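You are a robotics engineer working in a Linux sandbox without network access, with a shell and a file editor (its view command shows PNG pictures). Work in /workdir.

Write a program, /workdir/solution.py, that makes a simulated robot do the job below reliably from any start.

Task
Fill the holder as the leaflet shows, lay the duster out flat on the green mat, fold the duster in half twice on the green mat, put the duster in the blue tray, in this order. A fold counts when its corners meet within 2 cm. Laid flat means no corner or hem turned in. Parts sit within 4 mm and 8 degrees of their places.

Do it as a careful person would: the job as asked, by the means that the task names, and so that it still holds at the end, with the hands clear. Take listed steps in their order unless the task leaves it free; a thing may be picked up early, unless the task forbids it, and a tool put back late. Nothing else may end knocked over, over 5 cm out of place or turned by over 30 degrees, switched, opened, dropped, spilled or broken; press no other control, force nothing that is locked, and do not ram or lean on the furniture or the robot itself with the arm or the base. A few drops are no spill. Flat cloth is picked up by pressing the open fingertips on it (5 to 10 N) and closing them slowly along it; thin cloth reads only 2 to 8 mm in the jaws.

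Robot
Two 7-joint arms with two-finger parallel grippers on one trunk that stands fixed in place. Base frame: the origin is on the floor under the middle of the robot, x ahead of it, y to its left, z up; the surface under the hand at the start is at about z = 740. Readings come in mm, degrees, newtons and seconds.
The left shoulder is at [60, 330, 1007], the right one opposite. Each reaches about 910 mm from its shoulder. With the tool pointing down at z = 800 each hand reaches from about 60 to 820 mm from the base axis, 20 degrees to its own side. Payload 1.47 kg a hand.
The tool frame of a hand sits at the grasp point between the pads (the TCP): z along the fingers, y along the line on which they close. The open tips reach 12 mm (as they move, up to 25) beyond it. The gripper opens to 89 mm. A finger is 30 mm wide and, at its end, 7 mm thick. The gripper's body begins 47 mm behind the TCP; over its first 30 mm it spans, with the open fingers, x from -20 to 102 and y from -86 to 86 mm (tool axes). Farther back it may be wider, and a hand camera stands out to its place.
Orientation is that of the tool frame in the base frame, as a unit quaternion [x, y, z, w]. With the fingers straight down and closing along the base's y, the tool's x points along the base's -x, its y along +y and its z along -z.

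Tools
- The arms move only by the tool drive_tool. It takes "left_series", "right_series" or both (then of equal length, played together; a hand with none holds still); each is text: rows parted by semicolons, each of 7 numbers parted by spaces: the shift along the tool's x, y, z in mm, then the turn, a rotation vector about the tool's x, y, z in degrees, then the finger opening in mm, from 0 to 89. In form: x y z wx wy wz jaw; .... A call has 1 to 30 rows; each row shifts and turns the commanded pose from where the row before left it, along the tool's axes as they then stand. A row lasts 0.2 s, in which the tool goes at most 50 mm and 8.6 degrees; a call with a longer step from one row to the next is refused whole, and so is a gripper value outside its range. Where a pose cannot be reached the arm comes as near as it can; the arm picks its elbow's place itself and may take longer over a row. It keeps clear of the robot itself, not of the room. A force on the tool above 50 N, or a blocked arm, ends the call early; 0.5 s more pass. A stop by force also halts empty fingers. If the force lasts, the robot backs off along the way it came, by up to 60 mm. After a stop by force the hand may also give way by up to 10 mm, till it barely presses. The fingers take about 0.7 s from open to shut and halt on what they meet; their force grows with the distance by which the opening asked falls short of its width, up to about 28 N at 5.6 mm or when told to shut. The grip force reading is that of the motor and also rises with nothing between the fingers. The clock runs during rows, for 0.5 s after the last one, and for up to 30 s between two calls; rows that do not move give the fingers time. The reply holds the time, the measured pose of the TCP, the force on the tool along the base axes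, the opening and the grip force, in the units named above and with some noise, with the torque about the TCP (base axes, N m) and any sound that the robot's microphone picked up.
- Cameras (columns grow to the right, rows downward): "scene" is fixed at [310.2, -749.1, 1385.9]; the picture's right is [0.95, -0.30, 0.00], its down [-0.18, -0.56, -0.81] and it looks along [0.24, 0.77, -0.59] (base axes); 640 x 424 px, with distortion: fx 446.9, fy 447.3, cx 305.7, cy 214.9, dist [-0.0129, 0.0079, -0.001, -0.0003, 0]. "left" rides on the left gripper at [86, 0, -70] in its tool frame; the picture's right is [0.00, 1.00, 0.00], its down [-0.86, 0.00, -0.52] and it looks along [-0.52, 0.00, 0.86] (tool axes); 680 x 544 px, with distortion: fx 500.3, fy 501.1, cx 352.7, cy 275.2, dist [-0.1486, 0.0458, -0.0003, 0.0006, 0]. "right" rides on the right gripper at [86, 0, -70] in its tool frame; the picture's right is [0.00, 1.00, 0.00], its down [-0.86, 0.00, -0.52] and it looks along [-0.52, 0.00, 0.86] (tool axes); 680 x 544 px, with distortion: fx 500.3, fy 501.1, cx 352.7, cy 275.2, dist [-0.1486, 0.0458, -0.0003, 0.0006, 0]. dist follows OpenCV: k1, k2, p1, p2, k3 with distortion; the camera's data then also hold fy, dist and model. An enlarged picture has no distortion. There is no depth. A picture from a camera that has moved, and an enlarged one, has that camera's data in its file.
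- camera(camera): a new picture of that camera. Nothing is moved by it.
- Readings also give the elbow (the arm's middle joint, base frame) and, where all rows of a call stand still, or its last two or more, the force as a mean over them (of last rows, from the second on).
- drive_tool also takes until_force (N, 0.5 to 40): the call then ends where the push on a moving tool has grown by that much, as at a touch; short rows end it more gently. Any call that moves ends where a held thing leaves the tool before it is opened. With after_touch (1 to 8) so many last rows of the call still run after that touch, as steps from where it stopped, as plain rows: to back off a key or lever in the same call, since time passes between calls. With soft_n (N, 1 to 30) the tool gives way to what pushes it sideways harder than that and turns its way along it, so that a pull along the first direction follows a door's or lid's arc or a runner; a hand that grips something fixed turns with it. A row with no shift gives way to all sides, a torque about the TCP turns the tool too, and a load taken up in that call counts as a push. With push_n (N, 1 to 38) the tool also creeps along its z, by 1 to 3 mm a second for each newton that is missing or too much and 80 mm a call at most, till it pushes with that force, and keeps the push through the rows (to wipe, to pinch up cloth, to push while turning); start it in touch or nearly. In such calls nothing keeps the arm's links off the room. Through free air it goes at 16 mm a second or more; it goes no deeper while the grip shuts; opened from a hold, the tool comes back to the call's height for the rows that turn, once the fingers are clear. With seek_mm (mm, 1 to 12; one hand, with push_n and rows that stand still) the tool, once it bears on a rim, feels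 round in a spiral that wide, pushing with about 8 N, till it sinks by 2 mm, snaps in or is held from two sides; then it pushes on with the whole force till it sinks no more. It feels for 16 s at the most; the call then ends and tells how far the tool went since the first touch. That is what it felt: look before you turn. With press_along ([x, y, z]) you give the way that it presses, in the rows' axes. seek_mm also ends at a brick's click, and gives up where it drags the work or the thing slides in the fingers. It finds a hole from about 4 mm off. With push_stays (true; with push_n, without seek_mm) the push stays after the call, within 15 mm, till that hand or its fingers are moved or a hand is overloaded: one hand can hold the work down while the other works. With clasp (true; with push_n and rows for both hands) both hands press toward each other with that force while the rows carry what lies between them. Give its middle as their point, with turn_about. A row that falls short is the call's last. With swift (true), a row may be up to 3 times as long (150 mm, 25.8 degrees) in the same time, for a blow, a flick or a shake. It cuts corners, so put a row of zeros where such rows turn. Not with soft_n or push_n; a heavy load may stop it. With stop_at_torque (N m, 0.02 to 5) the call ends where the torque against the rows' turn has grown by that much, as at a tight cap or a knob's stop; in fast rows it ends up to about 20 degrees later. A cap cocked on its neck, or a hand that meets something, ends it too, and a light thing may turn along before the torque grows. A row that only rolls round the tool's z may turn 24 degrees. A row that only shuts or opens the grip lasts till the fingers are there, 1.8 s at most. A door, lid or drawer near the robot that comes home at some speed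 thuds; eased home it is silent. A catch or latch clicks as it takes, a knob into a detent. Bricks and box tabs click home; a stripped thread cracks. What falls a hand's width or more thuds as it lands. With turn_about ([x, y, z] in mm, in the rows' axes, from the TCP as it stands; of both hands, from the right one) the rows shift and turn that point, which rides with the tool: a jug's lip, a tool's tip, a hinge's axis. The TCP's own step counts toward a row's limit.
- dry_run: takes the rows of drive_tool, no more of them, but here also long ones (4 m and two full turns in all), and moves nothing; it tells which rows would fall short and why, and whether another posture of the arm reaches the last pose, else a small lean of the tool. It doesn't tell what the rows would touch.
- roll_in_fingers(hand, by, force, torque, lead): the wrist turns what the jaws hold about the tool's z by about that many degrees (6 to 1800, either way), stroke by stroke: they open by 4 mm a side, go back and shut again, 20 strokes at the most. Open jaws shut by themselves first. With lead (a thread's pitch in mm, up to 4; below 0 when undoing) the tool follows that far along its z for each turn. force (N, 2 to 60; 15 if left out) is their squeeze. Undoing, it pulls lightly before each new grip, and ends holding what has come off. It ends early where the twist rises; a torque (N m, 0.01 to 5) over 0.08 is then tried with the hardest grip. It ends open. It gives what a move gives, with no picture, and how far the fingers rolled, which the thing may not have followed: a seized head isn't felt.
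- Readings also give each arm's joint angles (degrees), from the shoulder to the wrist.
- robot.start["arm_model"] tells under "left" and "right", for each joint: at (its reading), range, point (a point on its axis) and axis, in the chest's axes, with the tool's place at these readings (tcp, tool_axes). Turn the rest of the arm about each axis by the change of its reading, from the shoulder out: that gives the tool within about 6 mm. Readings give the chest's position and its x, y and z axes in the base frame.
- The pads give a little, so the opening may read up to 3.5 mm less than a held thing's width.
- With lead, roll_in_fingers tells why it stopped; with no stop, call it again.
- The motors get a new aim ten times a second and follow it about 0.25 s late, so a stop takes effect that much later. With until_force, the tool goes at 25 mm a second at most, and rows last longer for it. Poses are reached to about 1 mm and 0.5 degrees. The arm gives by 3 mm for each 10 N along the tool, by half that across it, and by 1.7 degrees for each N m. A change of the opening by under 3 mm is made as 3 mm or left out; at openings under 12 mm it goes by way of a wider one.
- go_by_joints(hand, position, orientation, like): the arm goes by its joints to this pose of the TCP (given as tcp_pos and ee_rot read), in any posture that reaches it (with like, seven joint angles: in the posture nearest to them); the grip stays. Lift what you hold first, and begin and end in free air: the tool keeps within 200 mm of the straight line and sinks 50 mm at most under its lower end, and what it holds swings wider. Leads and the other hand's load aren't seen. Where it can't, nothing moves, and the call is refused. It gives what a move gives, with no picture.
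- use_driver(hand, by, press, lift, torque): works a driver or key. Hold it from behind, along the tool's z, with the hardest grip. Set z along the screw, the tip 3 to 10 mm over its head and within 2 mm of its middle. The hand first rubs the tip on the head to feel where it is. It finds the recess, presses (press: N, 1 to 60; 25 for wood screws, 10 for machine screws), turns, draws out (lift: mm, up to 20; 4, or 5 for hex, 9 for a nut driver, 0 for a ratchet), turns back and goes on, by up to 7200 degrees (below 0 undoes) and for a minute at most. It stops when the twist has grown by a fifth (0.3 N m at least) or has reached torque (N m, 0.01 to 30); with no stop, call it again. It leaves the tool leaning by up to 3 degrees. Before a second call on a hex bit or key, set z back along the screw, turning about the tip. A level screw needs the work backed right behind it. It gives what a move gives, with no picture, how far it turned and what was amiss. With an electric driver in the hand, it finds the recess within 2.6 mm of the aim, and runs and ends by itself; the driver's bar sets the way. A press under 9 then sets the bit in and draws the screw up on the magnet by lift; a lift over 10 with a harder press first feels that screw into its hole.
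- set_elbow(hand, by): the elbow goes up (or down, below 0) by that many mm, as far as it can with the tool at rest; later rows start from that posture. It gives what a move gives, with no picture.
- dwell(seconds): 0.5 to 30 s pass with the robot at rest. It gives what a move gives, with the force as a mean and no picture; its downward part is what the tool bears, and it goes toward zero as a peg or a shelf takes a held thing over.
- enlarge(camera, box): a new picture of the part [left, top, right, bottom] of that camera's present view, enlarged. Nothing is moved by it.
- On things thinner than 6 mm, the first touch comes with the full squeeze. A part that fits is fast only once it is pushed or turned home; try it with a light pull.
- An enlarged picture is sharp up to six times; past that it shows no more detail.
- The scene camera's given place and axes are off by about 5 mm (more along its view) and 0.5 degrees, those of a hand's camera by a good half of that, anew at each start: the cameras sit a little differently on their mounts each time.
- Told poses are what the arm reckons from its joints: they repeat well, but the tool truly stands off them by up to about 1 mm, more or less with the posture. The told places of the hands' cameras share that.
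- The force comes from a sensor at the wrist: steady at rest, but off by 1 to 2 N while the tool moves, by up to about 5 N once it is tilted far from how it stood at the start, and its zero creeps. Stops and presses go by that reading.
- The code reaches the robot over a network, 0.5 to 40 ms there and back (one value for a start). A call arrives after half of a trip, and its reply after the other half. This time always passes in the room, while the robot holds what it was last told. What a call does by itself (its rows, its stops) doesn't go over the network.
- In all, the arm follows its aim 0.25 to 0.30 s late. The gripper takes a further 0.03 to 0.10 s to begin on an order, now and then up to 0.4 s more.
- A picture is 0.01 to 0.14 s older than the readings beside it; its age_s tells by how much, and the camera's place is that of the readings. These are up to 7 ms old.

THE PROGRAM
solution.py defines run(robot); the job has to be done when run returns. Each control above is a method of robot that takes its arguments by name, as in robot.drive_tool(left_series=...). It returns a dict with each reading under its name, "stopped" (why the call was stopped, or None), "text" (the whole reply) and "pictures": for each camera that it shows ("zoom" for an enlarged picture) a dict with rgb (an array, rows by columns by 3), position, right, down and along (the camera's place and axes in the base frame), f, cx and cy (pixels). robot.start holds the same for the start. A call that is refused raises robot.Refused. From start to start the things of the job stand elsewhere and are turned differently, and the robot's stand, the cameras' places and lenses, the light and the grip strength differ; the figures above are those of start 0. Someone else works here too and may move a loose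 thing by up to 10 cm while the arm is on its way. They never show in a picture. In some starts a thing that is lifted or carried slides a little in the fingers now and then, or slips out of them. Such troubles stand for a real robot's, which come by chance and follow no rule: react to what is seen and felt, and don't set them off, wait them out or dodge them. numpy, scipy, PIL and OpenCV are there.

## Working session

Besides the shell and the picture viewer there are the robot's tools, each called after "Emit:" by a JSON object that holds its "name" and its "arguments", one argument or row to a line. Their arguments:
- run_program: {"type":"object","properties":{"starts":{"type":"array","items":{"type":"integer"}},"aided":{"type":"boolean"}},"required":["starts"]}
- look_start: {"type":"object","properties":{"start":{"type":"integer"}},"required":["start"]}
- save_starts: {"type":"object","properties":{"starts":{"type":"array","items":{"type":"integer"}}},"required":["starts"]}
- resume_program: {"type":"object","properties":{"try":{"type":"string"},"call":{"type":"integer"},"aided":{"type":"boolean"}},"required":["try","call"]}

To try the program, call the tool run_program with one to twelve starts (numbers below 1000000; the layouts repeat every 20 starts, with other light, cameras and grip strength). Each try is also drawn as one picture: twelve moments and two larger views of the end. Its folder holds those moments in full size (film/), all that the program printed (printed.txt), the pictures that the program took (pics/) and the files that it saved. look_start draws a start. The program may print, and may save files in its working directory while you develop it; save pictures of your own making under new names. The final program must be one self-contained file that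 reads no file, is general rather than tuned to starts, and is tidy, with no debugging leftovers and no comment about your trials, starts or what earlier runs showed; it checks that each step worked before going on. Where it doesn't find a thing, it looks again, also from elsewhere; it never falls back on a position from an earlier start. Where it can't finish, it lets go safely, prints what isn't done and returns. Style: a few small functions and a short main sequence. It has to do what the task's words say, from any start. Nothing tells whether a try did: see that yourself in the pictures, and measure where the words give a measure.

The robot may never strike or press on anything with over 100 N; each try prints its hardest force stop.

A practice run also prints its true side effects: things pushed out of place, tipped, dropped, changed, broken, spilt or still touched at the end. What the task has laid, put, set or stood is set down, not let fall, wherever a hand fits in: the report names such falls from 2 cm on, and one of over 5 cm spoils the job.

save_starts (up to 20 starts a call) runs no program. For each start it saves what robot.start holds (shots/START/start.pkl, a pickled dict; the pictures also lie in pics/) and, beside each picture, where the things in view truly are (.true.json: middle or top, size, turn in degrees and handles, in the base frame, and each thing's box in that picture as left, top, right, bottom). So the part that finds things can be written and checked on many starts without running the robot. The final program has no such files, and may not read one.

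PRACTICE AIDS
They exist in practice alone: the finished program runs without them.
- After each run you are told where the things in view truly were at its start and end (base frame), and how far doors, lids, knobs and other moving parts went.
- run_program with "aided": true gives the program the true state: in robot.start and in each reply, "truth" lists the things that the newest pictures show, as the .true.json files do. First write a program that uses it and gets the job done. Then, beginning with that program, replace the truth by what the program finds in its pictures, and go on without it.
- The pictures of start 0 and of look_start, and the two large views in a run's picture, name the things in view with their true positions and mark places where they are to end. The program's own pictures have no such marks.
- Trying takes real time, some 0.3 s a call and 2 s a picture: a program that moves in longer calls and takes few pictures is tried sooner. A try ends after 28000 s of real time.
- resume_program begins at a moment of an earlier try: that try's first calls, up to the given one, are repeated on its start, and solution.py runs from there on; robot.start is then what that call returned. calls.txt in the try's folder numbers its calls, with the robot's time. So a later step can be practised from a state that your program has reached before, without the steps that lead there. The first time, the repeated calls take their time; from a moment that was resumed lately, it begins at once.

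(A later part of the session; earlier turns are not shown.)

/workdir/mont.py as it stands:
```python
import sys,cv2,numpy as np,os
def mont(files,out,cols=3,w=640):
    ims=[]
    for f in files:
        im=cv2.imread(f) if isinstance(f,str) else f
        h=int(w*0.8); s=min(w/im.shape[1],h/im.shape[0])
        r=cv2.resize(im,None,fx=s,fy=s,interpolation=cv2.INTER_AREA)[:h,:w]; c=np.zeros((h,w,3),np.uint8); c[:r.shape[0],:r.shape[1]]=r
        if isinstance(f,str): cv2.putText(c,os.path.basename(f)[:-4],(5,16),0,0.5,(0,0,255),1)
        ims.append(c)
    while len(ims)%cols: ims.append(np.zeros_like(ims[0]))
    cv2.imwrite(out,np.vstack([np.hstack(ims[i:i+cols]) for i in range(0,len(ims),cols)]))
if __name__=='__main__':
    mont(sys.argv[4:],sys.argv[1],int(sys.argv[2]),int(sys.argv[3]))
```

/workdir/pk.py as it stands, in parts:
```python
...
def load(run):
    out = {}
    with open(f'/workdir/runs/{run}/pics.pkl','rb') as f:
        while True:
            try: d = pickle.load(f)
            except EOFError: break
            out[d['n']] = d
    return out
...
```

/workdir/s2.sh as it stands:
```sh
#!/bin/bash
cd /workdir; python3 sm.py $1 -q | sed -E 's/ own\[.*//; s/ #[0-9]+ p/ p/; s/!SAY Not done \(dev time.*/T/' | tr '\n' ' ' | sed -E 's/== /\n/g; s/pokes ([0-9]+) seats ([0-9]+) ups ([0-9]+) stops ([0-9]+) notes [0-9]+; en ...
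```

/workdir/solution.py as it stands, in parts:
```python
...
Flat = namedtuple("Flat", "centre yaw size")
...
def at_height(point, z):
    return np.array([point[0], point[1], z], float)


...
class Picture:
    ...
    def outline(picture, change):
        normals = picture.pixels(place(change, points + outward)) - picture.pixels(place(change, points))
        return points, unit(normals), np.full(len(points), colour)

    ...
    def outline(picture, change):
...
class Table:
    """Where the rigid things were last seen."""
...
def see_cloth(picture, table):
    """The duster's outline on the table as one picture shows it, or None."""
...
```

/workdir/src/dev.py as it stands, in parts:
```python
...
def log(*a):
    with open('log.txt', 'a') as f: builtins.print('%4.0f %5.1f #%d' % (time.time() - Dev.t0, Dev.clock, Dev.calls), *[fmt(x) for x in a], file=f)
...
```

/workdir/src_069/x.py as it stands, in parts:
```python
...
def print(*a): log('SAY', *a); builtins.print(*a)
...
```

```bash
cd /workdir && ./s2.sh 075 | cut -c1-900
```

```text
075_start160 H2,5,0,0 2715s 23 D 33 S 85 w2 79 S 96 w2 90 w0 91 w5 92 S 98 w2 93 p37 
  F1 49 p40 d[6,5,4,2] e[135,285,139,275] GAP[[5,-9,16],[0,-7,5]] P(9 80 1) Ps [9,5] [-7,0] 275 Pr [13,-1] [-6,0] 240 Pr 6.10 Pl 5.70 Pg [13,-5] [2,-3] 224 
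  F2 28 p43 d[6,18,3,12] e[166,152,141,140]  STACK u [-51,-33,-9,-19] v [-10,-16,-28,-17] z [0,1,5,9] gap 46/49 top 19 28 p49 d[6,18,3,12] e[165,152,142,140]  S 26 D 64 S 74 S 96 w3 92 w2 96 p58 
  F1 50 p61 d[2,5,5,2] e[141,282,141,275] GAP[[-1,3,2],[-5,2,1]] P(11 72 0) Ps [-3,-1] [2,-5] 276 Pr [-3,-1] [2,-4] 234 Pr 5.20 Pl 10.10 Pg [2,-3] [9,-8] 238 
  F2 26 p64 d[9,11,3,13] e[154,141,138,140]  STACK u [-21,-12,-5,-19] v [-7,-11,-21,-7] z [-3,0,2,7] gap 21/22 top 22 
  PUT 28 p69 d[9,26,12,18] e[149,175,140,151]  Pin 4 [3,10] STACK u [-41,-34,-10,-23] v [-15,-21,-50,-42] z [27,29,4,9] gap 46/55 top 30 
  PUT 28 p74 d[10,26,13,20] e[144,179,140,158]  Pin 1 [4,7] STACK u [-38,-33,-8,-23] v [-11,-17,-55,-43] z [23,26,2,8] gap 53/59 top 31 28 p80 d[10,26,13,19] e[145,179,139,157]  S 51 S 52 S* 44 S* 53 D 41 <run_path.Unfinished: dev time 
075_start162 H12,6,0,0 2825s 21 D 34 S 77 S 94 w2 86 w5 87 w7 89 w3 92 w0 93 S 91 w3 96 p44 
  F1 49 p47 d[2,7,1,2] e[138,279,138,276] GAP[[3,1,2],[-3,0,8]] P(7 72 1) Ps [-1,3] [0,-3] 276 Pr [0,4] [-1,-2] 233 Pr 4.30 Pl 4.90 Pg [-1,2] [4,-6] 221 
  F2 26 p50 d[4,8,2,5] e[145,143,140,139]  STACK u [-9,-3,-2,-6] v [-3,-4,-11,0] z [4,4,4,12] gap 11/14 top 17 
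  PUT 25 p55 d[10,6,4,6] e[144,137,139,140]  Pin 10 [19,18] STACK u [-12,-7,-5,-13] v [-7,-8,-13,-11] z [29,32,29,42] gap 9/15 top 43 
  PUT 24 p60 d[7,12,2,14] e[144,142,136,137]  Pin 9 [24,9] STACK u [-13,-8,-6,-11] v [-6,-9,-11,-5] z [15,18,13,20] gap 8/10 top 32 24 p66 d[6,12,2,14] e[143,142,136,136]  D 35 S 43 S 48 S* 89 S 90 w1 90 w5 92 w2 87 w7 85 w4 90 w3 92 w0 92 p81 
  F1 48 p84 d[5,7,7,2] e[136,285,138,267] GAP[[-1,5,2],[1,14,3]] P(9 80 0) Ps [-5,-1] [14,1] 274 Pr [1,1] [18,-1] 245 Pr 3.20 Pl 11.60 Pg [1,-1] [24,-12] 248 
  F2 28 p87 d[10,38,13,11] e[166,167,147,138]  STACK u [-43,-33,-7,-40] v [-4,-16,-39,-31] z [9,12,0,3] gap 51/57 top 21 
075_start165 H3,5,0,0 2741s 24 D 44 S 83 !miss S 82 S 99 w0 96 S 99 w1 93 w5 94 p36 
  F1 50 p39 d[2,6,6,1] e[140,283,139,273] GAP[[6,-2,15],[-2,3,2]] P(9 72 0) Ps [2,6] [3,-2] 276 Pr [1,5] [4,-2] 239 Pr 4.00 Pl 6.80 Pg [4,2] [12,-7] 224 
  F2 27 p42 d[5,8,5,3] e[151,142,142,142]  STACK u [-10,-4,0,-14] v [-5,-9,-15,-5] z [0,5,5,6] gap 17/18 top 19 
  PUT 26 p47 d[3,9,5,6] e[147,139,141,142]  Pin 0 [-2,18] STACK u [-9,-3,0,-12] v [-8,-11,-14,-6] z [19,18,19,22] gap 15/16 top 25 26 p53 d[3,9,5,6] e[146,139,142,142]  D 17 !LOST !miss D 18 !LOST !LOST !miss D 18 D 15 D 47 S 51 S* 48 S* 44 D 34 S 83 S 94 S 91 p82 <run_path.Unfinished: dev time 
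075_start166 H5,5,0,0 2512s 22 D 30 !LOST S 82 S 95 w2 85 w5 85 w7 87 w0 91 w1 90 S 95 w0 90 w5 84 S 96 w3 97 p41 
  F1 51 p44 d[2,3,6,1] e[139,283,142,277] GAP[[-5,1,3],[2,0,16]] P(11 72 1) Ps [-1,-5] [0,2] 271 Pr [3,-7] [0,3] 235 Pr 4.10 Pl 11.20 Pg [12,-11] [13,-8] 221 
  F2 29 p47 d[7,40,20,4] e[171,175,151,139]  S 30 S 31 S 51 S 77 S 99 w2 100 p60 
  F1 51 p63 d[2,3,4,2] e[139,280,140,280] GAP[[1,-1,6],[0,2,8]] P(7 80 0) Ps [1,1] [2,0] 275 Pr [1,2] [3,0] 230 Pr 4.10 Pl 6.10 Pg [2,1] [3,0] 221 
  F2 25 p66 d[4,5,3,3] e[143,142,139,139]  STACK u [-9,1,-1,-5] v [-2,-6,-8,-10] z [0,0,6,15] gap 11/17 top 16 
  PUT 25 p71 d[4,5,4,7] e[143,143,140,137]  Pin -16 [-7,-2] STACK u [-4,2,0,-7] v [1,-3,-4,-4] z [2,2,9,18] gap 9/18 top 19 
075_start168 H1,8,1,3 2705s 24 D 42 S 55 S* 72 S 98 w1 100 p48 
  F1 51 p51 d[2,4,4,4] e[140,281,141,280] GAP[[2,-8,15],[-1,-5,0]] P(9 72 1) Ps [8,2] [-5,-1] 276 Pr [7,1] [-4,0] 237 Pr 4.40 Pl 8.00 Pg [16,-6] [-1,-2] 223 
  F2 24 p54 d[9,27,25,8] e[160,142,161,134]  S 27 S 28 S 30 S 31 D 34 S 40 D 28 D 34 S 68 S 73 S 96 S 97 w2 97 p83 
  F1 50 p86 d[2,9,3,1] e[139,284,139,276] GAP[[2,-2,9],[11,16,16]] <run_path.Unfinished: dev time 
075_start170 H0,5,0,0 2737s 25 D 40 S 62 S 96 no w0 96 S 95 no w0 95 w1 93 D 40 S 77 S 92 no w0 92 w1 87 !LOST S 84 S 83 S 94 w1 95 p53 
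  F1 50 p56 d[2,5,3,2] e[138,277,137,279] GAP[[14,-10,1],[-2,1,6]] P(11 72 0) Ps [1,-2] [10,14] 276 Pr [1,-2] [10,14] 231 Pl 3.90 Pr 9.40 Pg [2,-3] [10,14] 222 
  F2 26 p59 d[4,2,15,4] e[137,148,148,138]  STACK u [-19,0,0,-13] v [-1,-18,-14,-28] z [0,1,3,6] gap 28/30 top 25 26 p65 d[4,2,15,3] e[138,148,148,139]  S 26 S 26 D 41 S 61 S 86 w5 87 w7 93 w2 95 S 80 S 96 p81 <run_path.Unfinished: dev time 
075_start171 H4,6,0,1 2737s 23 D 32 S 75 !miss S 73 S 100 w0 101 S 98 w1 92 w5 94 S 97 p44 
  F1 50 p47 d[2,4,5,1] e[139,285,140,273] GAP[[2,7,4],[2,6,3]] P(11 80 1) Ps [-7,2] [6,2] 273 Pr [-5,4] [6,1] 230 Pr 4.00 Pl 12.00 Pl 12.00 Pl 12.00 Pg [-2,2] [12,-3] 217 
  F2 39 p50 d[4,6,12,2] e[141,225,143,205]  S 61 S 90 !LOST w4 90 w1 89 w2 88 S 84 S 95 w3 86 w5 90 w1 93 S 88 w2 97 S 95 w3 86 w5 93 w1 89 w7 93 S 96 w2 96 S 94 w3 89 w5 92 S 98 w3 98 p87 
  F1 51 p90 d[2,5,4,1] e[141,280,140,276] GAP[[9,-10,13],[1,4,11]] <run_path.Unfinished: dev time 
075_start173 H0,5,0,0 1418s 22 D 39 S 73 S 97 p31 
  F1 50 p34 d[2,4,3,1] e[139,278,138,276] GAP[[1,1,4],[-1,6,2]] P(9 80 1) Ps [6,-1] [-1,1] 276 Pr [6,-1] [-1,1] 235 Pl 3.10 Pr 11.20 Pr 11.20 Pr 11.20 Pg [14,-7] [0,0] 222 
  F2 38 p37 d[4,8,10,2] e[143,224,142,200]  S 96 p42 
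  F1 49 p45 d[3,5,3,2] e[139,277,138,276] GAP[[10,-5,7],[0,2,7]] P(7 72 1) Ps [2,0] [5,10] 277 Pr [6,0] [6,10] 247 Pl 3.70 Pr 6.10 Pg [12,-7] [11,3] 246 
  F2 26 p48 d[4,5,6,6] e[140,141,152,140]  STACK u [-20,-4,-3,-19] v [-4,-13,-6,-2] z [0,3,6,11] gap 19/21 top 21 
  PUT <run_path.Unfinished: the duster was not found 
075_start174 H3,5,0,0 2376s 23 D 25 !LOST S 49 S 88 w1 85 w5 85 w0 91 !LOST S 86 w0 89 w1 91 w5 92 w3 90 no w7 90 S 95 p41 
  F1 51 p44 d[2,4,5,3] e[139,283,139,277] GAP[[4,-9,14],[1,-2,1]] P(7 80 0) Ps [9,4] [-2,1] 279 Pr [9,3] [-1,1] 233 Pr 4.00 Pl 5.90 Pg [15,-2] [9,-8] 218 
  F2 27 p47 d[5,12,6,4] e[152,145,140,140]  STACK u [-19,0,0,-12] v [-5,-10,-12,-1] z [0,2,3,1] gap 20/21 top 23 
  PUT 26 p52 d[2,9,5,7] e[148,139,139,142]  Pin -1 [1,16] STACK u [-13,1,1,-12] v [-4,-9,-15,-4] z [18,11,15,21] gap 17/18 top 32 26 p58 d[3,11,5,7] e[149,139,139,142]  D 37 S 51 S 98 p64 
  F1 50 p67 d[2,6,4,2] e[139,281,140,278] GAP[[-4,-3,0],[1,2,2]] P(9 72 0) Ps [2,1] [-3,4] 275 Pr [3,1] [-3,5] 242 Pl 4.00 Pr 6.80 Pg [2,1] [-2,4] 223 
  F2 26 p70 d[4,4,9,2] e[140,143,146,139]  STACK u [-11,-3,-3,-8] v [-7,-9,-11,-3] z [6,5,12,16] gap 10/14 top 18 !NOTE left : the arm would meet the other arm; short by 31.0 mm and 2.0 degrees) 
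  PUT 26 p75 d[3,5,5,6] e[139,147,138,140]  Pin -15 [-8,5] STACK u [-7,-2,-2,-10] v [1,-2,-4,1] z [8,7,15,18] gap 10/14 top 20 
075_start175 H7,5,0,0 2713s 21 D 39 S 72 S 95 w0 98 p32 
  F1 51 p35 d[2,6,5,2] e[141,286,140,277] GAP[[-2,-11,3],[2,-5,1]] P(11 72 1) Ps [11,-2] [-5,2] 278 Pr [12,-2] [-1,1] 240 Pr 3.70 Pl 9.90 Pg [15,-3] [0,-1] 228 
  F2 26 p38 d[17,26,11,9] e[165,152,136,140]  STACK u [-31,-4,-6,-29] v [-40,-35,-28,-7] z [0,1,1,0] gap 37/40 top 34 26 p44 d[17,26,13,9] e[164,152,138,139]  P2.50 S 49 !LOST !LOST S 34 S 77 S 99 p51 
  F1 51 p54 d[3,1,5,2] e[139,279,141,282] GAP[[0,0,4],[0,3,5]] P(11 80 0) Ps [0,0] [3,0] 276 Pr [0,0] [3,2] 230 Pr 4.00 Pl 9.90 Pg [0,-1] [17,-10] 214 
  F2 19 p57 d[45,13,25,12] e[150,128,160,116]  D 29 S 36 S 56 S 34 S 45 S 48 S* 88 w2 90 p75 <run_path.Unfinished: dev time 
075_start177 H7,7,2,2 2858s 22 D 44 S 72 S 95 p47 
  F1 50 p50 d[2,5,4,2] e[136,282,138,278] GAP[[2,1,10],[1,8,2]] P(7 80 0) Ps [-1,2] [8,1] 277 Pr [-1,1] [9,0] 236 Pr 4.20 Pl 11.00 Pg [0,2] [15,-3] 229 
  F2 27 p53 d[8,27,5,5] e[168,152,141,143]  STACK u [-29,-3,0,-37] v [-4,-25,-23,-2] z [0,2,4,0] gap 42/45 top 24 27 p59 d[8,27,5,5] e[169,151,141,142]  S 45 S 94 w0 94 p62 
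  F1 49 p65 d[2,4,7,2] e[136,280,142,274] GAP[[0,-7,7],[-2,-2,3]] P(9 80 1) Ps [7,0] [-2,-2] 276 Pr [6,-1] [-2,-2] 231 Pr 4.90 Pl 6.80 Pg [8,-2] [-2,-1] 220 
  F2 26 p68 d[4,6,3,3] e[144,140,139,142]  STACK u [-13,1,1,-2] v [3,-5,-3,0] z [0,0,4,7] gap 17/17 top 21 
  PUT 26 p73 d[3,9,5,14] e[147,149,137,139]  Pin -13 [1,6] STACK u [-8,3,0,-7] v [4,-4,-10,-8] z [2,3,9,10] gap 17/19 top 23 26 p79 d[3,10,7,13] e[146,149,138,139]  D 40 S 71 S 95 p85 
  F1 49 p88 d[9,9,6,2] e[135,280,141,276] GAP[[-5,-4,0],[-3,14,3]] P(7 80 1) Ps [-4,5] [14,-3] 276 Pr [-4,8] [14,-4] 230 Pr 4.60 Pl 9.50 Pl 10.30 Pl 10.30 Pg [6,-3] [14,-4] 219 
  F2 38 p91 d[8,6,5,2] e[132,219,139,220]  S 59 S 93 w0 97 p98 
  F1 49 p101 d[2,5,3,13] e[136,283,137,276] GAP[[-1,-8,2],[-4,-4,5]] P(9 72 0) Ps [8,-1] [-4,-4] 277 Pr [8,-1] [-2,-3] 248 Pr 3.40 Pl 9.10 Pg [12,-4] [11,-14] 246 !LOST 
  F2 41 p104 d[2,11,13,9] e[141,248,141,214]  
075_start178 H0,4,37,1 650s <run_path.Unfinished: the oil bottle would not go into its hole 
```

```bash
cd /workdir && grep -c EXACT runs/*/log.txt | grep -v ':0' | awk -F'[/_:]' '{a[$2]+=$NF} END{for(k in a) printf "%s:%d ", k, a[k]}'; echo; grep -E "EXACT|ACT fold|>> fold" runs/075_start160/log.txt | cut -c1-260; awk '/>> fold/{n++} n==1' runs/075_start160/log.txt | cut -c1-200 | head -60
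```

```text
069:47 070:1 071:1 072:1 073:1 064:1 074:1 065:1 075:42 066:1 067:1 068:1 
 734 392.1 #208 >> fold
 746 401.2 #213 EXACT [[641.8,137.8],[380.0,125.6],[358.6,-128.1],[629.3,-128.1]] [[627,-133,743],[637,139,751],[384,125,756],[361,-133,745]]
 828 430.1 #224 ACT fold_first None
 839 438.1 #229 >> fold
 850 447.5 #233 EXACT [[524.0,132.7],[388.0,134.3],[387.2,-139.5],[527.4,-131.8]] [[391,-136,746],[393,140,744],[398,131,760],[391,-143,751]]
1015 494.1 #253 ACT fold_second None
1580 704.0 #353 >> fold
1594 713.1 #358 EXACT [[642.0,141.6],[364.9,124.6],[392.8,-144.0],[662.3,-108.8]] [[398,-149,743],[647,-113,767],[639,140,751],[368,127,741]]
1706 744.8 #369 ACT fold_first None
1716 752.9 #374 >> fold
1728 762.0 #378 EXACT [[527.6,138.9],[386.3,141.6],[385.2,-128.2],[526.0,-124.4]] [[390,-131,744],[395,-133,743],[392,143,743],[391,146,745]]
1949 831.2 #398 ACT fold_second None
 734 392.1 #208 >> fold
 739 395.7 #210   mv l [500.4,39.7,1085.6,-90.3,-31.1,-0.3] F [-0.3,0.0,-0.2] w 88.80 q [-100,-54,96,56,25,114,100]
 739 395.7 #210   mv r [430.6,-399.8,1059.6,179.8,-15.4,-0.0] F [-0.1,-0.1,0.1] w 88.80 q [58,-56,-46,132,-44,79,27]
 744 401.2 #212   mv l [500.2,-26.6,1085.6,89.9,-31.0,-0.5] F [0.1,0.2,-0.5] w 88.80 q [-14,5,46,102,26,60,-69]
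 744 401.2 #212   mv r [430.7,-399.9,1059.6,-179.6,-14.7,0.3] F [0.0,-0.3,0.0] w 88.80 q [59,-56,-46,132,-44,80,26]
 746 401.2 #213 EXACT [[641.8,137.8],[380.0,125.6],[358.6,-128.1],[629.3,-128.1]] [[627,-133,743],[637,139,751],[384,125,756],[361,-133,745]]
 750 405.5 #214   mv l [509.5,226.1,900.3,86.4,-0.0,0.3] F [0.2,0.1,0.0] w 37.60 q [-22,4,35,125,-3,52,-79]
 750 405.5 #214   mv r [495.4,-221.7,900.6,-93.8,0.0,-0.2] F [-0.3,0.0,-0.3] w 37.60 q [113,-52,-83,123,-54,75,-33]
 752 407.9 #215   mv l [509.7,114.6,815.1,86.1,-0.1,-0.1] F [0.0,0.3,-0.3] w 37.60 q [-11,22,38,121,-20,43,-54]
 752 407.9 #215   mv r [493.9,-113.3,814.5,-93.8,-0.2,0.2] F [-0.3,-0.1,0.0] w 37.60 q [137,-53,-101,120,-61,64,-20]
 752 407.9 #215 approach {left:(8.91 [509.9,115.7,770.3,86.3,0.0,0.0] 38 [0.0,0.0,0.0] 6.50) right:(8.91 [495.0,-112.2,770.3,266.3,0.0,0.0] 38 [0.0,0.0,0.0] 6.50)} 45 -> True
 756 410.8 #216   mv l [510.7,116.3,768.1,86.1,-0.1,-0.1] F [0.0,0.5,0.7] w 38.00 q [-7,28,33,121,-25,37,-51] until_force
 756 410.8 #216   mv r [495.4,-111.9,768.2,-93.9,-0.1,0.2] F [0.2,0.1,1.0] w 38.00 q [141,-56,-108,120,-66,60,-17] until_force
 756 410.8 #216   mv touch
 760 412.1 #217   mv l [510.8,116.2,767.8,86.1,0.0,-0.2] F [-0.9,1.4,7.5] w 38.00 q [-7,28,33,121,-25,37,-51] push_n
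 760 412.1 #217   mv r [495.7,-111.7,767.9,-93.8,-0.0,0.2] F [-1.4,-1.7,6.4] w 38.00 q [141,-56,-108,120,-66,60,-17] push_n
 776 416.5 #218   mv l [510.4,114.7,770.8,86.0,-0.1,-0.4] F [-1.9,0.1,8.1] w 2.70 q [-7,28,33,121,-25,37,-51] push_n
 776 416.5 #218   mv r [496.3,-110.8,768.2,-93.5,-0.1,0.2] F [-0.6,0.0,5.8] w 2.30 q [141,-56,-108,119,-66,60,-18] push_n
 785 418.2 #219   mv l [510.3,116.3,785.1,86.0,0.0,-0.3] F [0.0,0.1,-0.2] w 2.10 q [-8,26,35,121,-23,39,-52]
 785 418.2 #219   mv r [495.0,-111.9,783.3,-93.5,-0.0,0.2] F [0.1,-0.3,-0.4] w 2.30 q [140,-55,-106,120,-64,62,-18]
 785 418.2 #219 pinch_up {left:(8.91 [509.9,115.7,770.3,86.3,0.0,0.0] 38 [0.0,0.0,0.0] 6.50) right:(8.91 [495.0,-112.2,770.3,266.3,0.0,0.0] 38 [0.0,0.0,0.0] 6.50)} -> True
 800 421.6 #220   mv l [304.2,105.4,928.2,90.0,0.2,0.2] F [-0.2,0.0,-0.5] w 2.10 q [-2,-33,41,146,24,62,-67]
 800 421.6 #220   mv r [304.6,-122.6,925.9,-90.2,0.3,0.2] F [0.0,0.2,-0.3] w 2.30 q [108,-54,-57,146,-45,76,-10]
 817 425.6 #221   mv l [513.5,104.0,775.4,89.8,-0.2,-0.4] F [-0.9,0.0,2.0] w 2.10 q [-10,30,38,119,-29,39,-44]
 817 425.6 #221   mv r [512.2,-121.1,772.3,-89.4,-0.3,0.0] F [-0.4,0.0,0.5] w 2.30 q [141,-56,-109,117,-64,60,-25]
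 817 425.6 #221 HELD (2.10 2.30) 224 
 823 427.0 #222   mv l [528.1,104.3,775.2,89.9,-0.3,-0.3] F [-0.2,0.3,-0.3] w 32.30 q [-10,32,37,116,-29,41,-45]
 823 427.0 #222   mv r [526.1,-120.8,772.0,-89.4,-0.3,0.0] F [-0.1,-0.1,-0.2] w 31.50 q [143,-57,-110,114,-64,61,-27]
 825 427.9 #223   mv l [533.6,104.8,782.9,89.8,-0.3,-0.3] F [0.1,0.5,-0.2] w 32.30 q [-10,32,38,115,-28,42,-46]
 825 427.9 #223   mv r [532.3,-121.3,780.4,-89.4,-0.2,0.1] F [0.1,0.2,-0.3] w 31.50 q [143,-56,-109,113,-63,62,-28]
 828 430.1 #224   mv l [533.5,214.9,900.9,89.8,-0.4,-0.6] F [-0.2,0.4,-0.5] w 32.30 q [-29,10,44,120,-8,53,-71]
 828 430.1 #224   mv r [532.3,-231.8,899.3,-89.4,-0.4,0.1] F [-0.1,0.0,-0.4] w 31.50 q [117,-50,-89,117,-52,73,-42]
 828 430.1 #224 ACT fold_first None
 831 433.6 #225   mv l [430.2,399.3,1059.9,179.9,-15.1,-0.0] F [-0.1,0.5,-0.4] w 32.30 q [-49,-37,28,134,25,67,-32]
 831 433.6 #225   mv r [428.8,-398.9,1060.8,179.9,-15.1,0.2] F [0.1,0.1,0.0] w 31.50 q [55,-54,-45,133,-41,77,24]
 836 438.1 #227   mv l [430.7,399.7,1059.6,-179.8,-14.9,-0.1] F [-0.2,0.2,-0.4] w 88.40 q [-49,-37,28,134,24,67,-31]
 836 438.1 #227   mv r [368.9,-8.1,1106.2,179.7,-30.9,-0.1] F [0.0,-0.1,0.5] w 88.80 q [2,-32,44,124,0,57,46]
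 837 438.1 #228 TRUE  [[391,-136,746],[393,140,744],[398,131,760],[391,-143,751]] open 0.50 top 760.00 sides [276,19,274,9]
 837 438.1 #228 SEEN p40 area 0.49 flaws [132,132,128,128,-4,132,-2,132] dents [6,5,4,2] edges [135,285,139,275] frame [[519,143],[384,144],[384,-141],[523,-131]]
 838 438.1 #229 misfit (arr(820, 3) [450.6,2.6,746.0] 37170.00 (([521.8,-130.8,746.0] 137.06 93.49 [[-14.0,270.3,0.0],[-134.5,-5.2,0.0]]) ([518.2,137.1,746.0] 217.98 96.43 [[-130.0,4.6,0.0],[-7.2,-268
 839 438.1 #229 lies_clear (arr(820, 3) [450.6,2.6,746.0] 37170.00 (([521.8,-130.8,746.0] 137.06 93.49 [[-14.0,270.3,0.0],[-134.5,-5.2,0.0]]) ([518.2,137.1,746.0] 217.98 96.43 [[-130.0,4.6,0.0],[-7.2,
 839 438.1 #229 SAY pinch (9 80 1)
```

```bash
cd /workdir && cat > sh1.py <<'E'
import glob,re,json,numpy as np
np.set_printoptions(suppress=True,precision=1,linewidth=200)
def U(v): return v/np.linalg.norm(v)
R=[]
for f in sorted(glob.glob('runs/0[67][59]_*/log.txt')):
    L=open(f).read().split('\n'); i=0
    idx=[k for k,l in enumerate(L) if 'ACT fold_first' in l]
    for k in idx:
        j=max(m for m in range(k) if '>> fold' in L[m]); blk=L[j:k]
        ex=[l for l in blk if 'EXACT' in l]
        pu=[l for l in blk if 'pinch_up' in l]
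        if not ex or not pu: continue
        fr,own=[np.array(json.loads(x),float) for x in ex[0].split('EXACT ')[1].split(' ')]
        P={h:np.array(json.loads(p)) for h,p in re.findall(r'(left|right):\([\d.]+ (\[[^\]]*\])',pu[0])}
        aft=next(l for l in L[k:] if 'TRUE' in l); a=np.array(json.loads(re.search(r'\[\[.*?\]\]',aft).group(0)),float)
        se=next(l for l in L[k:] if 'SEEN' in l); f2=np.array(json.loads(se.split('frame ')[1]),float)
        nx=[l for l in L[k:k+16] if 'EXACT' in l]
        if nx: f2=np.array(json.loads(nx[0].split('EXACT ')[1].split(' ')[0]))
        held=[l for l in blk if 'HELD' in l]
        y=U((P['left']-P['right'])[:2]); x=np.array([y[1],-y[0]]); c=(P['left']+P['right'])[:2]/2
        q=(own[:,:2]-c)@np.array([x,y]).T
        try: o=[int(np.flatnonzero((q[:,0]*sx>0)&(q[:,1]*sy>0))[0]) for sx,sy in ((1,1),(1,-1),(-1,1),(-1,-1))]
        except IndexError: continue
        q=q[o]; a=a[o]; z=own[o,2]-742
        sh0=(q[2,1]+q[3,1]-q[0,1]-q[1,1])/2
        tilt=((q[0,0]+q[2,0])/2,(q[1,0]+q[3,0])/2)
        mid=(f2[0,1]+f2[3,1])/2; cr=U(f2[0]-f2[3])
        lo=((a[0]+a[1])[:2]/2-(f2[0]+f2[3])/2)@cr; up=((a[2]+a[3])[:2]/2-(f2[0]+f2[3])/2)@cr
        turn=np.degrees(np.arctan2(y[0],y[1]))
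        print(f[5:8],f[14:17],'sh0 %4.0f'%sh0,'off %3.0f %3.0f'%tilt,'turn %4.0f'%turn,'lean %3.0f'%P['left'][4],'| sig %5.1f lo %4.0f up %4.0f'%(up-lo,lo,up),'dx %3.0f %3.0f'%(a[2,0]-a[0,0],a[3,0]-a[1,0]),'z',(a[:,2]-742).astype(int),'cr %4.1f'%np.degrees(np.arctan2(cr[0],cr[1])),'mesh',o[0]%2,(o[1]-o[0])%4,held[-1].split('HELD')[1], 'E' if nx else '')
        R.append((sh0,up-lo,tilt[0]-tilt[1],turn))
R=np.array(R); R=R[abs(R[:,1])<20]; np.set_printoptions(precision=2); print(np.corrcoef(R.T)); print(np.polyfit(R[:,0],R[:,1],1))
E
python3 sh1.py
```

```text
069 140 sh0  -16 off  -2  -3 turn    2 lean   0 | sig  -6.0 lo    3 up   -3 dx   5  -1 z [ 1  1 17  2] cr -0.8 mesh 1 3  (2.40 2.40) 249  E
069 140 sh0  -11 off  -8  -2 turn    4 lean   0 | sig  -8.5 lo    4 up   -5 dx  -3  -2 z [1 1 4 7] cr -0.3 mesh 0 3  (2.40 2.40) 244  E
069 141 sh0   -3 off  -3  -5 turn   -0 lean   0 | sig  -3.0 lo    3 up   -0 dx  -3  -4 z [ 8  1 10 12] cr  0.1 mesh 0 1  (2.50 2.50) 242  E
069 141 sh0   -4 off  -2  -6 turn    0 lean   0 | sig  -2.5 lo    1 up   -1 dx  -1  -1 z [ 1  1  2 14] cr  0.1 mesh 0 3  (2.50 2.50) 245  E
069 143 sh0  -16 off  -2  -0 turn    7 lean   0 | sig  -7.0 lo    2 up   -5 dx  -2  -2 z [ 1  5 11 20] cr -0.5 mesh 1 3  (2.40 2.40) 243  E
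069 143 sh0   12 off   1   0 turn    1 lean   0 | sig   2.0 lo   -2 up    0 dx  -1  -5 z [ 4  1 12  6] cr  0.0 mesh 0 3  (2.40 2.40) 239  E
069 143 sh0    9 off   3   0 turn   -0 lean   0 | sig   1.5 lo   -2 up   -0 dx  -1  -3 z [ 6  1 11  6] cr  0.2 mesh 0 3  (2.40 2.40) 243  E
069 144 sh0   -1 off   0   1 turn   -0 lean   0 | sig   3.5 lo   -3 up    1 dx   0   0 z [ 1  6  8 14] cr  0.8 mesh 1 1  (2.30 2.30) 233  E
069 144 sh0    3 off  -1  -3 turn   -6 lean   0 | sig  -6.4 lo   -2 up   -8 dx   2   2 z [1 7 5 9] cr  1.8 mesh 0 3  (2.30 2.30) 234  E
069 144 sh0    5 off  -1   1 turn    2 lean   0 | sig  -2.0 lo    1 up   -1 dx   0  11 z [ 1  1  7 23] cr  0.3 mesh 0 1  (2.30 2.30) 233  E
069 146 sh0   -3 off  -5  -5 turn   -0 lean   0 | sig   1.5 lo    1 up    3 dx   0  -3 z [1 1 3 5] cr  0.2 mesh 1 3  (2.30 2.30) 246  E
069 146 sh0   -8 off  -4  -6 turn    0 lean   0 | sig  -2.5 lo    2 up   -0 dx  -2   0 z [1 1 2 4] cr -0.1 mesh 0 1  (2.30 2.30) 245  E
069 147 sh0    6 off  -1  -1 turn   -2 lean   0 | sig   1.4 lo   -3 up   -1 dx   4   5 z [ 1  1 12 16] cr -1.0 mesh 1 3  (2.50 2.50) 243  E
069 147 sh0   -3 off  -7  -2 turn    5 lean   0 | sig  -3.0 lo    2 up   -1 dx   0   2 z [1 1 3 2] cr -0.6 mesh 0 3  (2.50 2.50) 242  
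069 149 sh0  -26 off  -1   1 turn   16 lean   0 | sig -10.0 lo    3 up   -7 dx  -3  -2 z [ 1  1  6 12] cr -1.1 mesh 1 1  (2.50 2.50) 231  
069 149 sh0   14 off   0  -2 turn   -4 lean   0 | sig   4.5 lo   -5 up   -0 dx   6  -3 z [ 1  1 18  5] cr -0.5 mesh 0 1  (2.50 2.50) 239  E
069 152 sh0    9 off  -4  -2 turn    1 lean   0 | sig   8.0 lo   -0 up    8 dx  -1   1 z [1 1 5 8] cr -0.7 mesh 1 3  (2.70 2.70) 251  E
069 152 sh0   -0 off  -4  -3 turn    1 lean   0 | sig   0.5 lo    0 up    1 dx   0  -1 z [1 1 5 3] cr  0.2 mesh 0 1  (2.70 2.70) 251  E
069 152 sh0    6 off  -6  -3 turn    3 lean   0 | sig   4.5 lo   -4 up    0 dx   2  -1 z [ 3  1  4 11] cr  0.0 mesh 0 3  (2.30 2.70) 247  
069 153 sh0   -9 off   2   1 turn    3 lean   0 | sig  -7.0 lo    4 up   -3 dx  -1  -1 z [4 1 5 2] cr -0.3 mesh 0 3  (2.40 2.40) 247  E
069 153 sh0  -21 off   2  -3 turn    9 lean   0 | sig  -9.0 lo    5 up   -4 dx   0  -3 z [4 1 4 1] cr -0.6 mesh 0 3  (2.40 2.40) 244  E
069 156 sh0   13 off   1   3 turn   -2 lean   0 | sig   5.5 lo   -5 up    1 dx   2  -5 z [ 1  1  9 11] cr  0.1 mesh 0 3  (2.60 2.60) 240  E
069 156 sh0  -16 off   1   4 turn    9 lean   0 | sig  -4.5 lo    1 up   -3 dx  -7  -1 z [11  5 10 12] cr  0.0 mesh 1 3  (2.60 2.60) 237  E
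069 159 sh0  -14 off   5   2 turn   -1 lean   0 | sig -11.5 lo    2 up  -10 dx  14  -1 z [ 3  6 13  7] cr  0.0 mesh 0 1  (2.30 2.30) 246  E
069 159 sh0   -4 off  -1   2 turn    4 lean   0 | sig   0.0 lo    2 up    2 dx  -8   5 z [ 3  1  2 14] cr -0.4 mesh 1 3  (2.30 2.30) 247  E
075 160 sh0  -24 off  -0   0 turn    4 lean   0 | sig  -8.0 lo    3 up   -5 dx   5   0 z [ 2  4 18  9] cr -0.7 mesh 1 3  (2.10 2.30) 224  E
075 160 sh0   -0 off   0  -5 turn   -5 lean   0 | sig   2.5 lo   -3 up   -1 dx  -1  -5 z [1 1 3 2] cr  0.3 mesh 0 3  (2.70 2.30) 227  E
075 162 sh0   -0 off   4  -1 turn    1 lean   0 | sig   0.5 lo    3 up    3 dx   3  -3 z [1 1 3 9] cr -0.8 mesh 0 3  (2.40 2.40) 253  E
075 162 sh0   12 off   0   3 turn   -3 lean   0 | sig   9.5 lo    2 up   12 dx  -1   1 z [1 1 3 4] cr -0.7 mesh 1 1  (2.40 2.40) 249  E
075 165 sh0    6 off  -0  -2 turn    1 lean   0 | sig   0.5 lo   -1 up   -0 dx   6  -2 z [ 1  1 16  3] cr  0.3 mesh 0 1  (2.50 2.50) 244  E
075 166 sh0    2 off  -3  -2 turn   -3 lean   0 | sig   0.5 lo   -1 up   -0 dx  -5   2 z [ 8  1 11 17] cr  0.1 mesh 0 1  (2.40 2.40) 245  E
075 166 sh0   -0 off  -0   0 turn    1 lean   0 | sig   0.5 lo    1 up    2 dx   1   0 z [ 2  4  8 12] cr -0.6 mesh 1 1  (2.70 2.70) 248  E
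075 168 sh0   -9 off   2   1 turn   -7 lean   0 | sig  -6.5 lo    5 up   -2 dx   2  -1 z [ 1  1 16  1] cr  0.4 mesh 0 1  (2.70 2.70) 250  E
075 168 sh0    6 off   5   6 turn    2 lean   0 | sig   7.1 lo   -2 up    5 dx   2  11 z [ 4  6 13 22] cr  0.6 mesh 1 1  (2.40 2.40) 249  
075 170 sh0   -8 off   4  -4 turn   -2 lean   0 | sig  -4.4 lo    1 up   -3 dx  14  -2 z [2 1 3 7] cr  1.1 mesh 0 3  (2.30 2.30) 245  E
075 171 sh0   19 off   1   3 turn   -8 lean   0 | sig   6.5 lo   -4 up    3 dx   2   2 z [ 9  1 13  4] cr  0.1 mesh 1 3  (2.40 2.40) 240  E
075 171 sh0    1 off   5  -4 turn    5 lean   0 | sig  -3.0 lo   -1 up   -4 dx   9   1 z [ 5  1 18 12] cr -0.4 mesh 0 1  (2.40 2.40) 237  
075 173 sh0   10 off   1  -2 turn   -5 lean   0 | sig   3.5 lo   -2 up    1 dx   1  -1 z [1 5 5 7] cr  0.0 mesh 1 1  (2.70 2.40) 238  E
075 173 sh0   -3 off   1  -4 turn   -1 lean   0 | sig  -1.4 lo    4 up    3 dx  10   0 z [ 3  1 10  8] cr  0.9 mesh 0 3  (3.10 2.40) 239  E
075 174 sh0   -7 off  -2  -3 turn    0 lean   0 | sig  -5.5 lo    2 up   -3 dx   4   1 z [ 1  1 15  2] cr -0.4 mesh 0 1  (2.30 2.30) 245  E
075 174 sh0    1 off  -0  -2 turn   -1 lean   0 | sig   2.5 lo   -2 up    1 dx   4   1 z [3 2 3 4] cr  0.7 mesh 1 3  (2.30 2.30) 246  E
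075 175 sh0  -13 off   2  -2 turn    2 lean   0 | sig  -8.0 lo    4 up   -4 dx  -2   2 z [4 1 7 2] cr  0.3 mesh 0 3  (2.80 2.80) 237  E
075 175 sh0   -1 off   1   4 turn    1 lean   0 | sig   1.5 lo   -2 up   -0 dx   0   0 z [ 1  6  5 11] cr -0.2 mesh 1 3  (2.80 2.50) 243  E
075 177 sh0    3 off  -9  -6 turn    2 lean   0 | sig   4.5 lo   -1 up    3 dx   2   1 z [ 5  1 15  3] cr -0.5 mesh 1 3  (2.30 2.30) 244  E
075 177 sh0  -16 off  -2  -1 turn    4 lean   0 | sig  -4.5 lo    3 up   -2 dx   0  -2 z [ 5  1 12  4] cr  0.5 mesh 1 3  (2.30 2.30) 239  E
075 177 sh0    8 off  -3  -1 turn   -1 lean   0 | sig   9.0 lo   -4 up    5 dx   5  -3 z [ 1  8  1 11] cr  0.9 mesh 1 1  (2.30 2.30) 238  E
075 177 sh0  -10 off  -2  -5 turn    6 lean   0 | sig  -6.0 lo    4 up   -2 dx  -1  -4 z [1 2 3 7] cr -0.5 mesh 0 3  (2.30 2.30) 243  E
[[ 1.    0.85 -0.08 -0.63]
 [ 0.85  1.   -0.24 -0.45]
 [-0.08 -0.24  1.   -0.18]
 [-0.63 -0.45 -0.18  1.  ]]
[ 0.44 -0.07]
```

```bash
cd /workdir && cat pk.py; ls runs/075_start160; cat z2.sh; grep -n "" runs/075_start160/calls.txt | sed -n 205,216p | cut -c1-120
```

```text
import pickle, cv2, numpy as np, sys
def load(run):
    out = {}
    with open(f'/workdir/runs/{run}/pics.pkl','rb') as f:
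        while True:
            try: d = pickle.load(f)
            except EOFError: break
            out[d['n']] = d
    return out
def rgb(d): return cv2.imdecode(d['shot']['rgb'], 1)[:, :, ::-1].copy()
def pic(d):
    import solution as S
    shot = dict(d['shot']); shot['rgb'] = rgb(d)
    p = S.Picture(shot, d['white'], d['pose'], d['jaw']); p.n = d['n']; p.raw = shot['rgb']; p.truth = d['truth']; p.pose = d['pose']; p.jaw = d['jaw']
    return p
def sheet(ims, cols, width, out):
    ims = [cv2.resize(i, (width, int(width * i.shape[0] / i.shape[1])), interpolation=cv2.INTER_AREA) for i in ims]
    h = max(i.shape[0] for i in ims)
    ims = [np.pad(i, ((0, h - i.shape[0]), (0, 0), (0, 0))) for i in ims]
    while len(ims) % cols: ims.append(np.zeros_like(ims[0]))
    cv2.imwrite(out, np.vstack([np.hstack(ims[k:k + cols]) for k in range(0, len(ims), cols)])[:, :, ::-1])
if __name__ == '__main__':
    cols, width = int(sys.argv[1]), int(sys.argv[2]); ims = []
    for a in sys.argv[3:]:
        if 'start' in a: D = load(a); tag = a; continue
        lo, _, hi = a.partition('-')
        for n in range(int(lo), int(hi or lo) + 1):
            if n not in D: continue
            im = rgb(D[n]); cv2.putText(im, f'{tag[9:]} p{n}', (5, 30), 0, 1, (255, 0, 0), 2); ims.append(im)
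    sheet(ims, cols, width, '/workdir/v/a.jpg')
calls.txt
corners.pkl
film
film.png
log.txt
pics
pics.pkl
printed.txt
solution.py
#!/bin/bash
cd /workdir; rm -f v/a.jpg; fs=""
for d in $(ls -d runs/* | tail -${4:-2}); do python3 sm.py $(basename $d) | grep -vE "SAY -?1 (left|right)"; fs="$fs $(ls $d/pics/*zoom.png | tail -${1:-5})"; done
python3 mont.py v/a.jpg ${2:-5} ${3:-300} $fs; date
205:205 388.2 s drive_tool
206:206 389.8 s drive_tool
207:207 392.1 s drive_tool
208:208 392.1 s camera
209:209 392.6 s enlarge
210:210 395.7 s drive_tool
211:211 395.7 s camera
212:212 401.2 s drive_tool
213:213 401.2 s camera
214:214 405.5 s drive_tool
215:215 407.9 s drive_tool
216:216 410.8 s drive_tool
```

```bash
cd /workdir && cat > sh2.py <<'E'
import glob,re,json,numpy as np,pk,pickle
from multiprocessing import Pool
import solution as S
def U(v): return v/np.linalg.norm(v)
def tab(T):
    t=S.Table(); t.mat = S.Flat(S.at_height(T['green mat']['top'], 742), 0, S.MAT_SIZE)
    t.holder = S.Flat(S.at_height(T['wooden holder']['centre'], 768), T['wooden holder']['yaw'], S.HOLDER_SIZE); return t
def one(f):
    L=open(f).read().split('\n'); out=[]; D=None
    for k in [k for k,l in enumerate(L) if 'ACT fold_first' in l]:
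        j=max(m for m in range(k) if '>> fold' in L[m]); blk=L[j:k]
        ex=[l for l in blk if 'EXACT' in l]; pu=[l for l in blk if 'pinch_up' in l]
        if not ex or not pu: continue
        n=int(re.search(r'SEEN p(\d+)',[l for l in L[:j] if 'SEEN' in l][-1]).group(1))
        D=D or pk.load(f.split('/')[1])
        cl=[S.see_cloth(pk.pic(D[m]),tab(D[m]['truth'])) for m in (n,n+1,n+2)]
        fr,own=[np.array(json.loads(x),float) for x in ex[0].split('EXACT ')[1].split(' ')]
        P={h:np.array(json.loads(p)) for h,p in re.findall(r'(left|right):\([\d.]+ (\[[^\]]*\])',pu[0])}
        aft=next(l for l in L[k:] if 'TRUE' in l); a=np.array(json.loads(re.search(r'\[\[.*?\]\]',aft).group(0)),float)
        y=U((P['left']-P['right'])[:2]); x=np.array([y[1],-y[0]]); c=(P['left']+P['right'])[:2]/2
        q=(own[:,:2]-c)@np.array([x,y]).T
        o=[int(np.flatnonzero((q[:,0]*sx>0)&(q[:,1]*sy>0))[0]) for sx,sy in ((1,1),(1,-1),(-1,1),(-1,-1))]
        q=q[o]; a=a[o]
        out.append(dict(f=f,sig=(a[2,1]+a[3,1]-a[0,1]-a[1,1])/2,q=q,fr=(fr-c)@np.array([x,y]).T,ol=[(k.outline[:,:2]-c)@np.array([x,y]).T for k in cl],a=a))
    return out
if __name__=='__main__':
    R=sum(Pool(4).map(one,sorted(glob.glob('runs/0[67][59]_*/log.txt'))),[]); pickle.dump(R,open('sh.pkl','wb'))
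E
python3 sh2.py; cat > sh3.py <<'E'
import pickle,numpy as np
R=pickle.load(open('sh.pkl','rb')); sig=np.array([r['sig'] for r in R])
def slope(r,w):
    s=[]
    for side in (1,-1):
        s.append(np.mean([-np.polyfit(*o[(abs(o[:,0])<w)&(o[:,1]*side>105)].T,1)[0]*275 for o in r['ol']]))
    return np.mean(s)
F={w:np.array([slope(r,w) for r in R]) for w in (25,40,60,80,105)}
F['fr']=np.array([(r['fr'][1,1]+r['fr'][2,1]-r['fr'][0,1]-r['fr'][3,1])/2 for r in R])
F['own']=np.array([(r['q'][2,1]+r['q'][3,1]-r['q'][0,1]-r['q'][1,1])/2 for r in R])
for k,v in F.items():
    p=np.polyfit(v,sig,1); print(k,np.corrcoef(v,sig)[0,1].round(2),p.round(2),(sig-np.polyval(p,v)).std().round(2),v.std().round(1))
print(sig.std())
E
python3 sh3.py
```

```text
25 0.64 [ 0.26 -0.9 ] 4.1 13.1
40 0.69 [ 0.28 -0.69] 3.85 13.1
60 0.69 [ 0.29 -0.54] 3.82 12.6
80 0.69 [ 0.3  -0.52] 3.84 12.3
105 0.69 [ 0.31 -0.53] 3.83 12.0
fr 0.72 [ 0.35 -0.53] 3.7 11.0
own 0.85 [ 0.44 -0.08] 2.76 10.3
5.30438376234549
```

```bash
cd /workdir && ls runs/075_start177/pics | grep zoom | tr '\n' ' '; grep -nE "SAY pinch (r|g|l)" runs/075_start177/log.txt | cut -c1-60
```

```text
253_zoom.json 253_zoom.png 273_zoom.json 273_zoom.png 289_zoom.json 289_zoom.png 293_zoom.json 293_zoom.png 302_zoom.json 302_zoom.png 304_zoom.json 304_zoom.png 307_zoom.json 307_zoom.png 358_zoom.json 358_zoom.png 378_zoom.json 378_zoom.png 394_zoom.json 394_zoom.png 397_zoom.json 397_zoom.png 407_zoom.json 407_zoom.png 409_zoom.json 409_zoom.png 428_zoom.json 428_zoom.png 430_zoom.json 430_zoom.png 493_zoom.json 493_zoom.png 512_zoom.json 512_zoom.png 527_zoom.json 527_zoom.png 537_zoom.json 537_zoom.png 544_zoom.json 544_zoom.png 597_zoom.json 597_zoom.png 616_zoom.json 616_zoom.png 631_zoom.json 631_zoom.png 635_zoom.json 635_zoom.png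 643_zoom.json 643_zoom.png 476: 818 457.4 #248 SAY pinch r [-1,1] [9,0] 236
478: 825 459.0 #249 SAY pinch r 4.20
480: 903 475.7 #250 SAY pinch l 11.00
481: 904 475.7 #251 SAY pinch g [0,2] [15,-3] 229
685:1436 672.8 #346 SAY pinch r [6,-1] [-2,-2] 231
687:1459 679.1 #347 SAY pinch r 4.90
689:1494 686.9 #348 SAY pinch l 6.80
690:1496 686.9 #349 SAY pinch g [8,-2] [-2,-1] 220
941:2225 952.8 #473 SAY pinch r [-4,8] [14,-4] 230
943:2232 954.8 #474 SAY pinch r 4.60
945:2273 966.7 #475 SAY pinch l 9.50
949:2289 970.3 #478 SAY pinch l 10.30
953:2305 973.8 #481 SAY pinch l 10.30
954:2306 973.8 #482 SAY pinch g [6,-3] [14,-4] 219
1149:2754 1175.0 #573 SAY pinch r [8,-1] [-2,-3] 248
1151:2764 1178.1 #574 SAY pinch r 3.40
1153:2837 1195.8 #575 SAY pinch l 9.10
1154:2838 1195.8 #576 SAY pinch g [12,-4] [11,-14] 246
```

```bash
cd /workdir && P=runs/075_start177/pics; python3 mont.py v/a.jpg 4 400 $P/{289,394,527,631,293,397,537,635}_zoom.png
```

```text
(no output)
```

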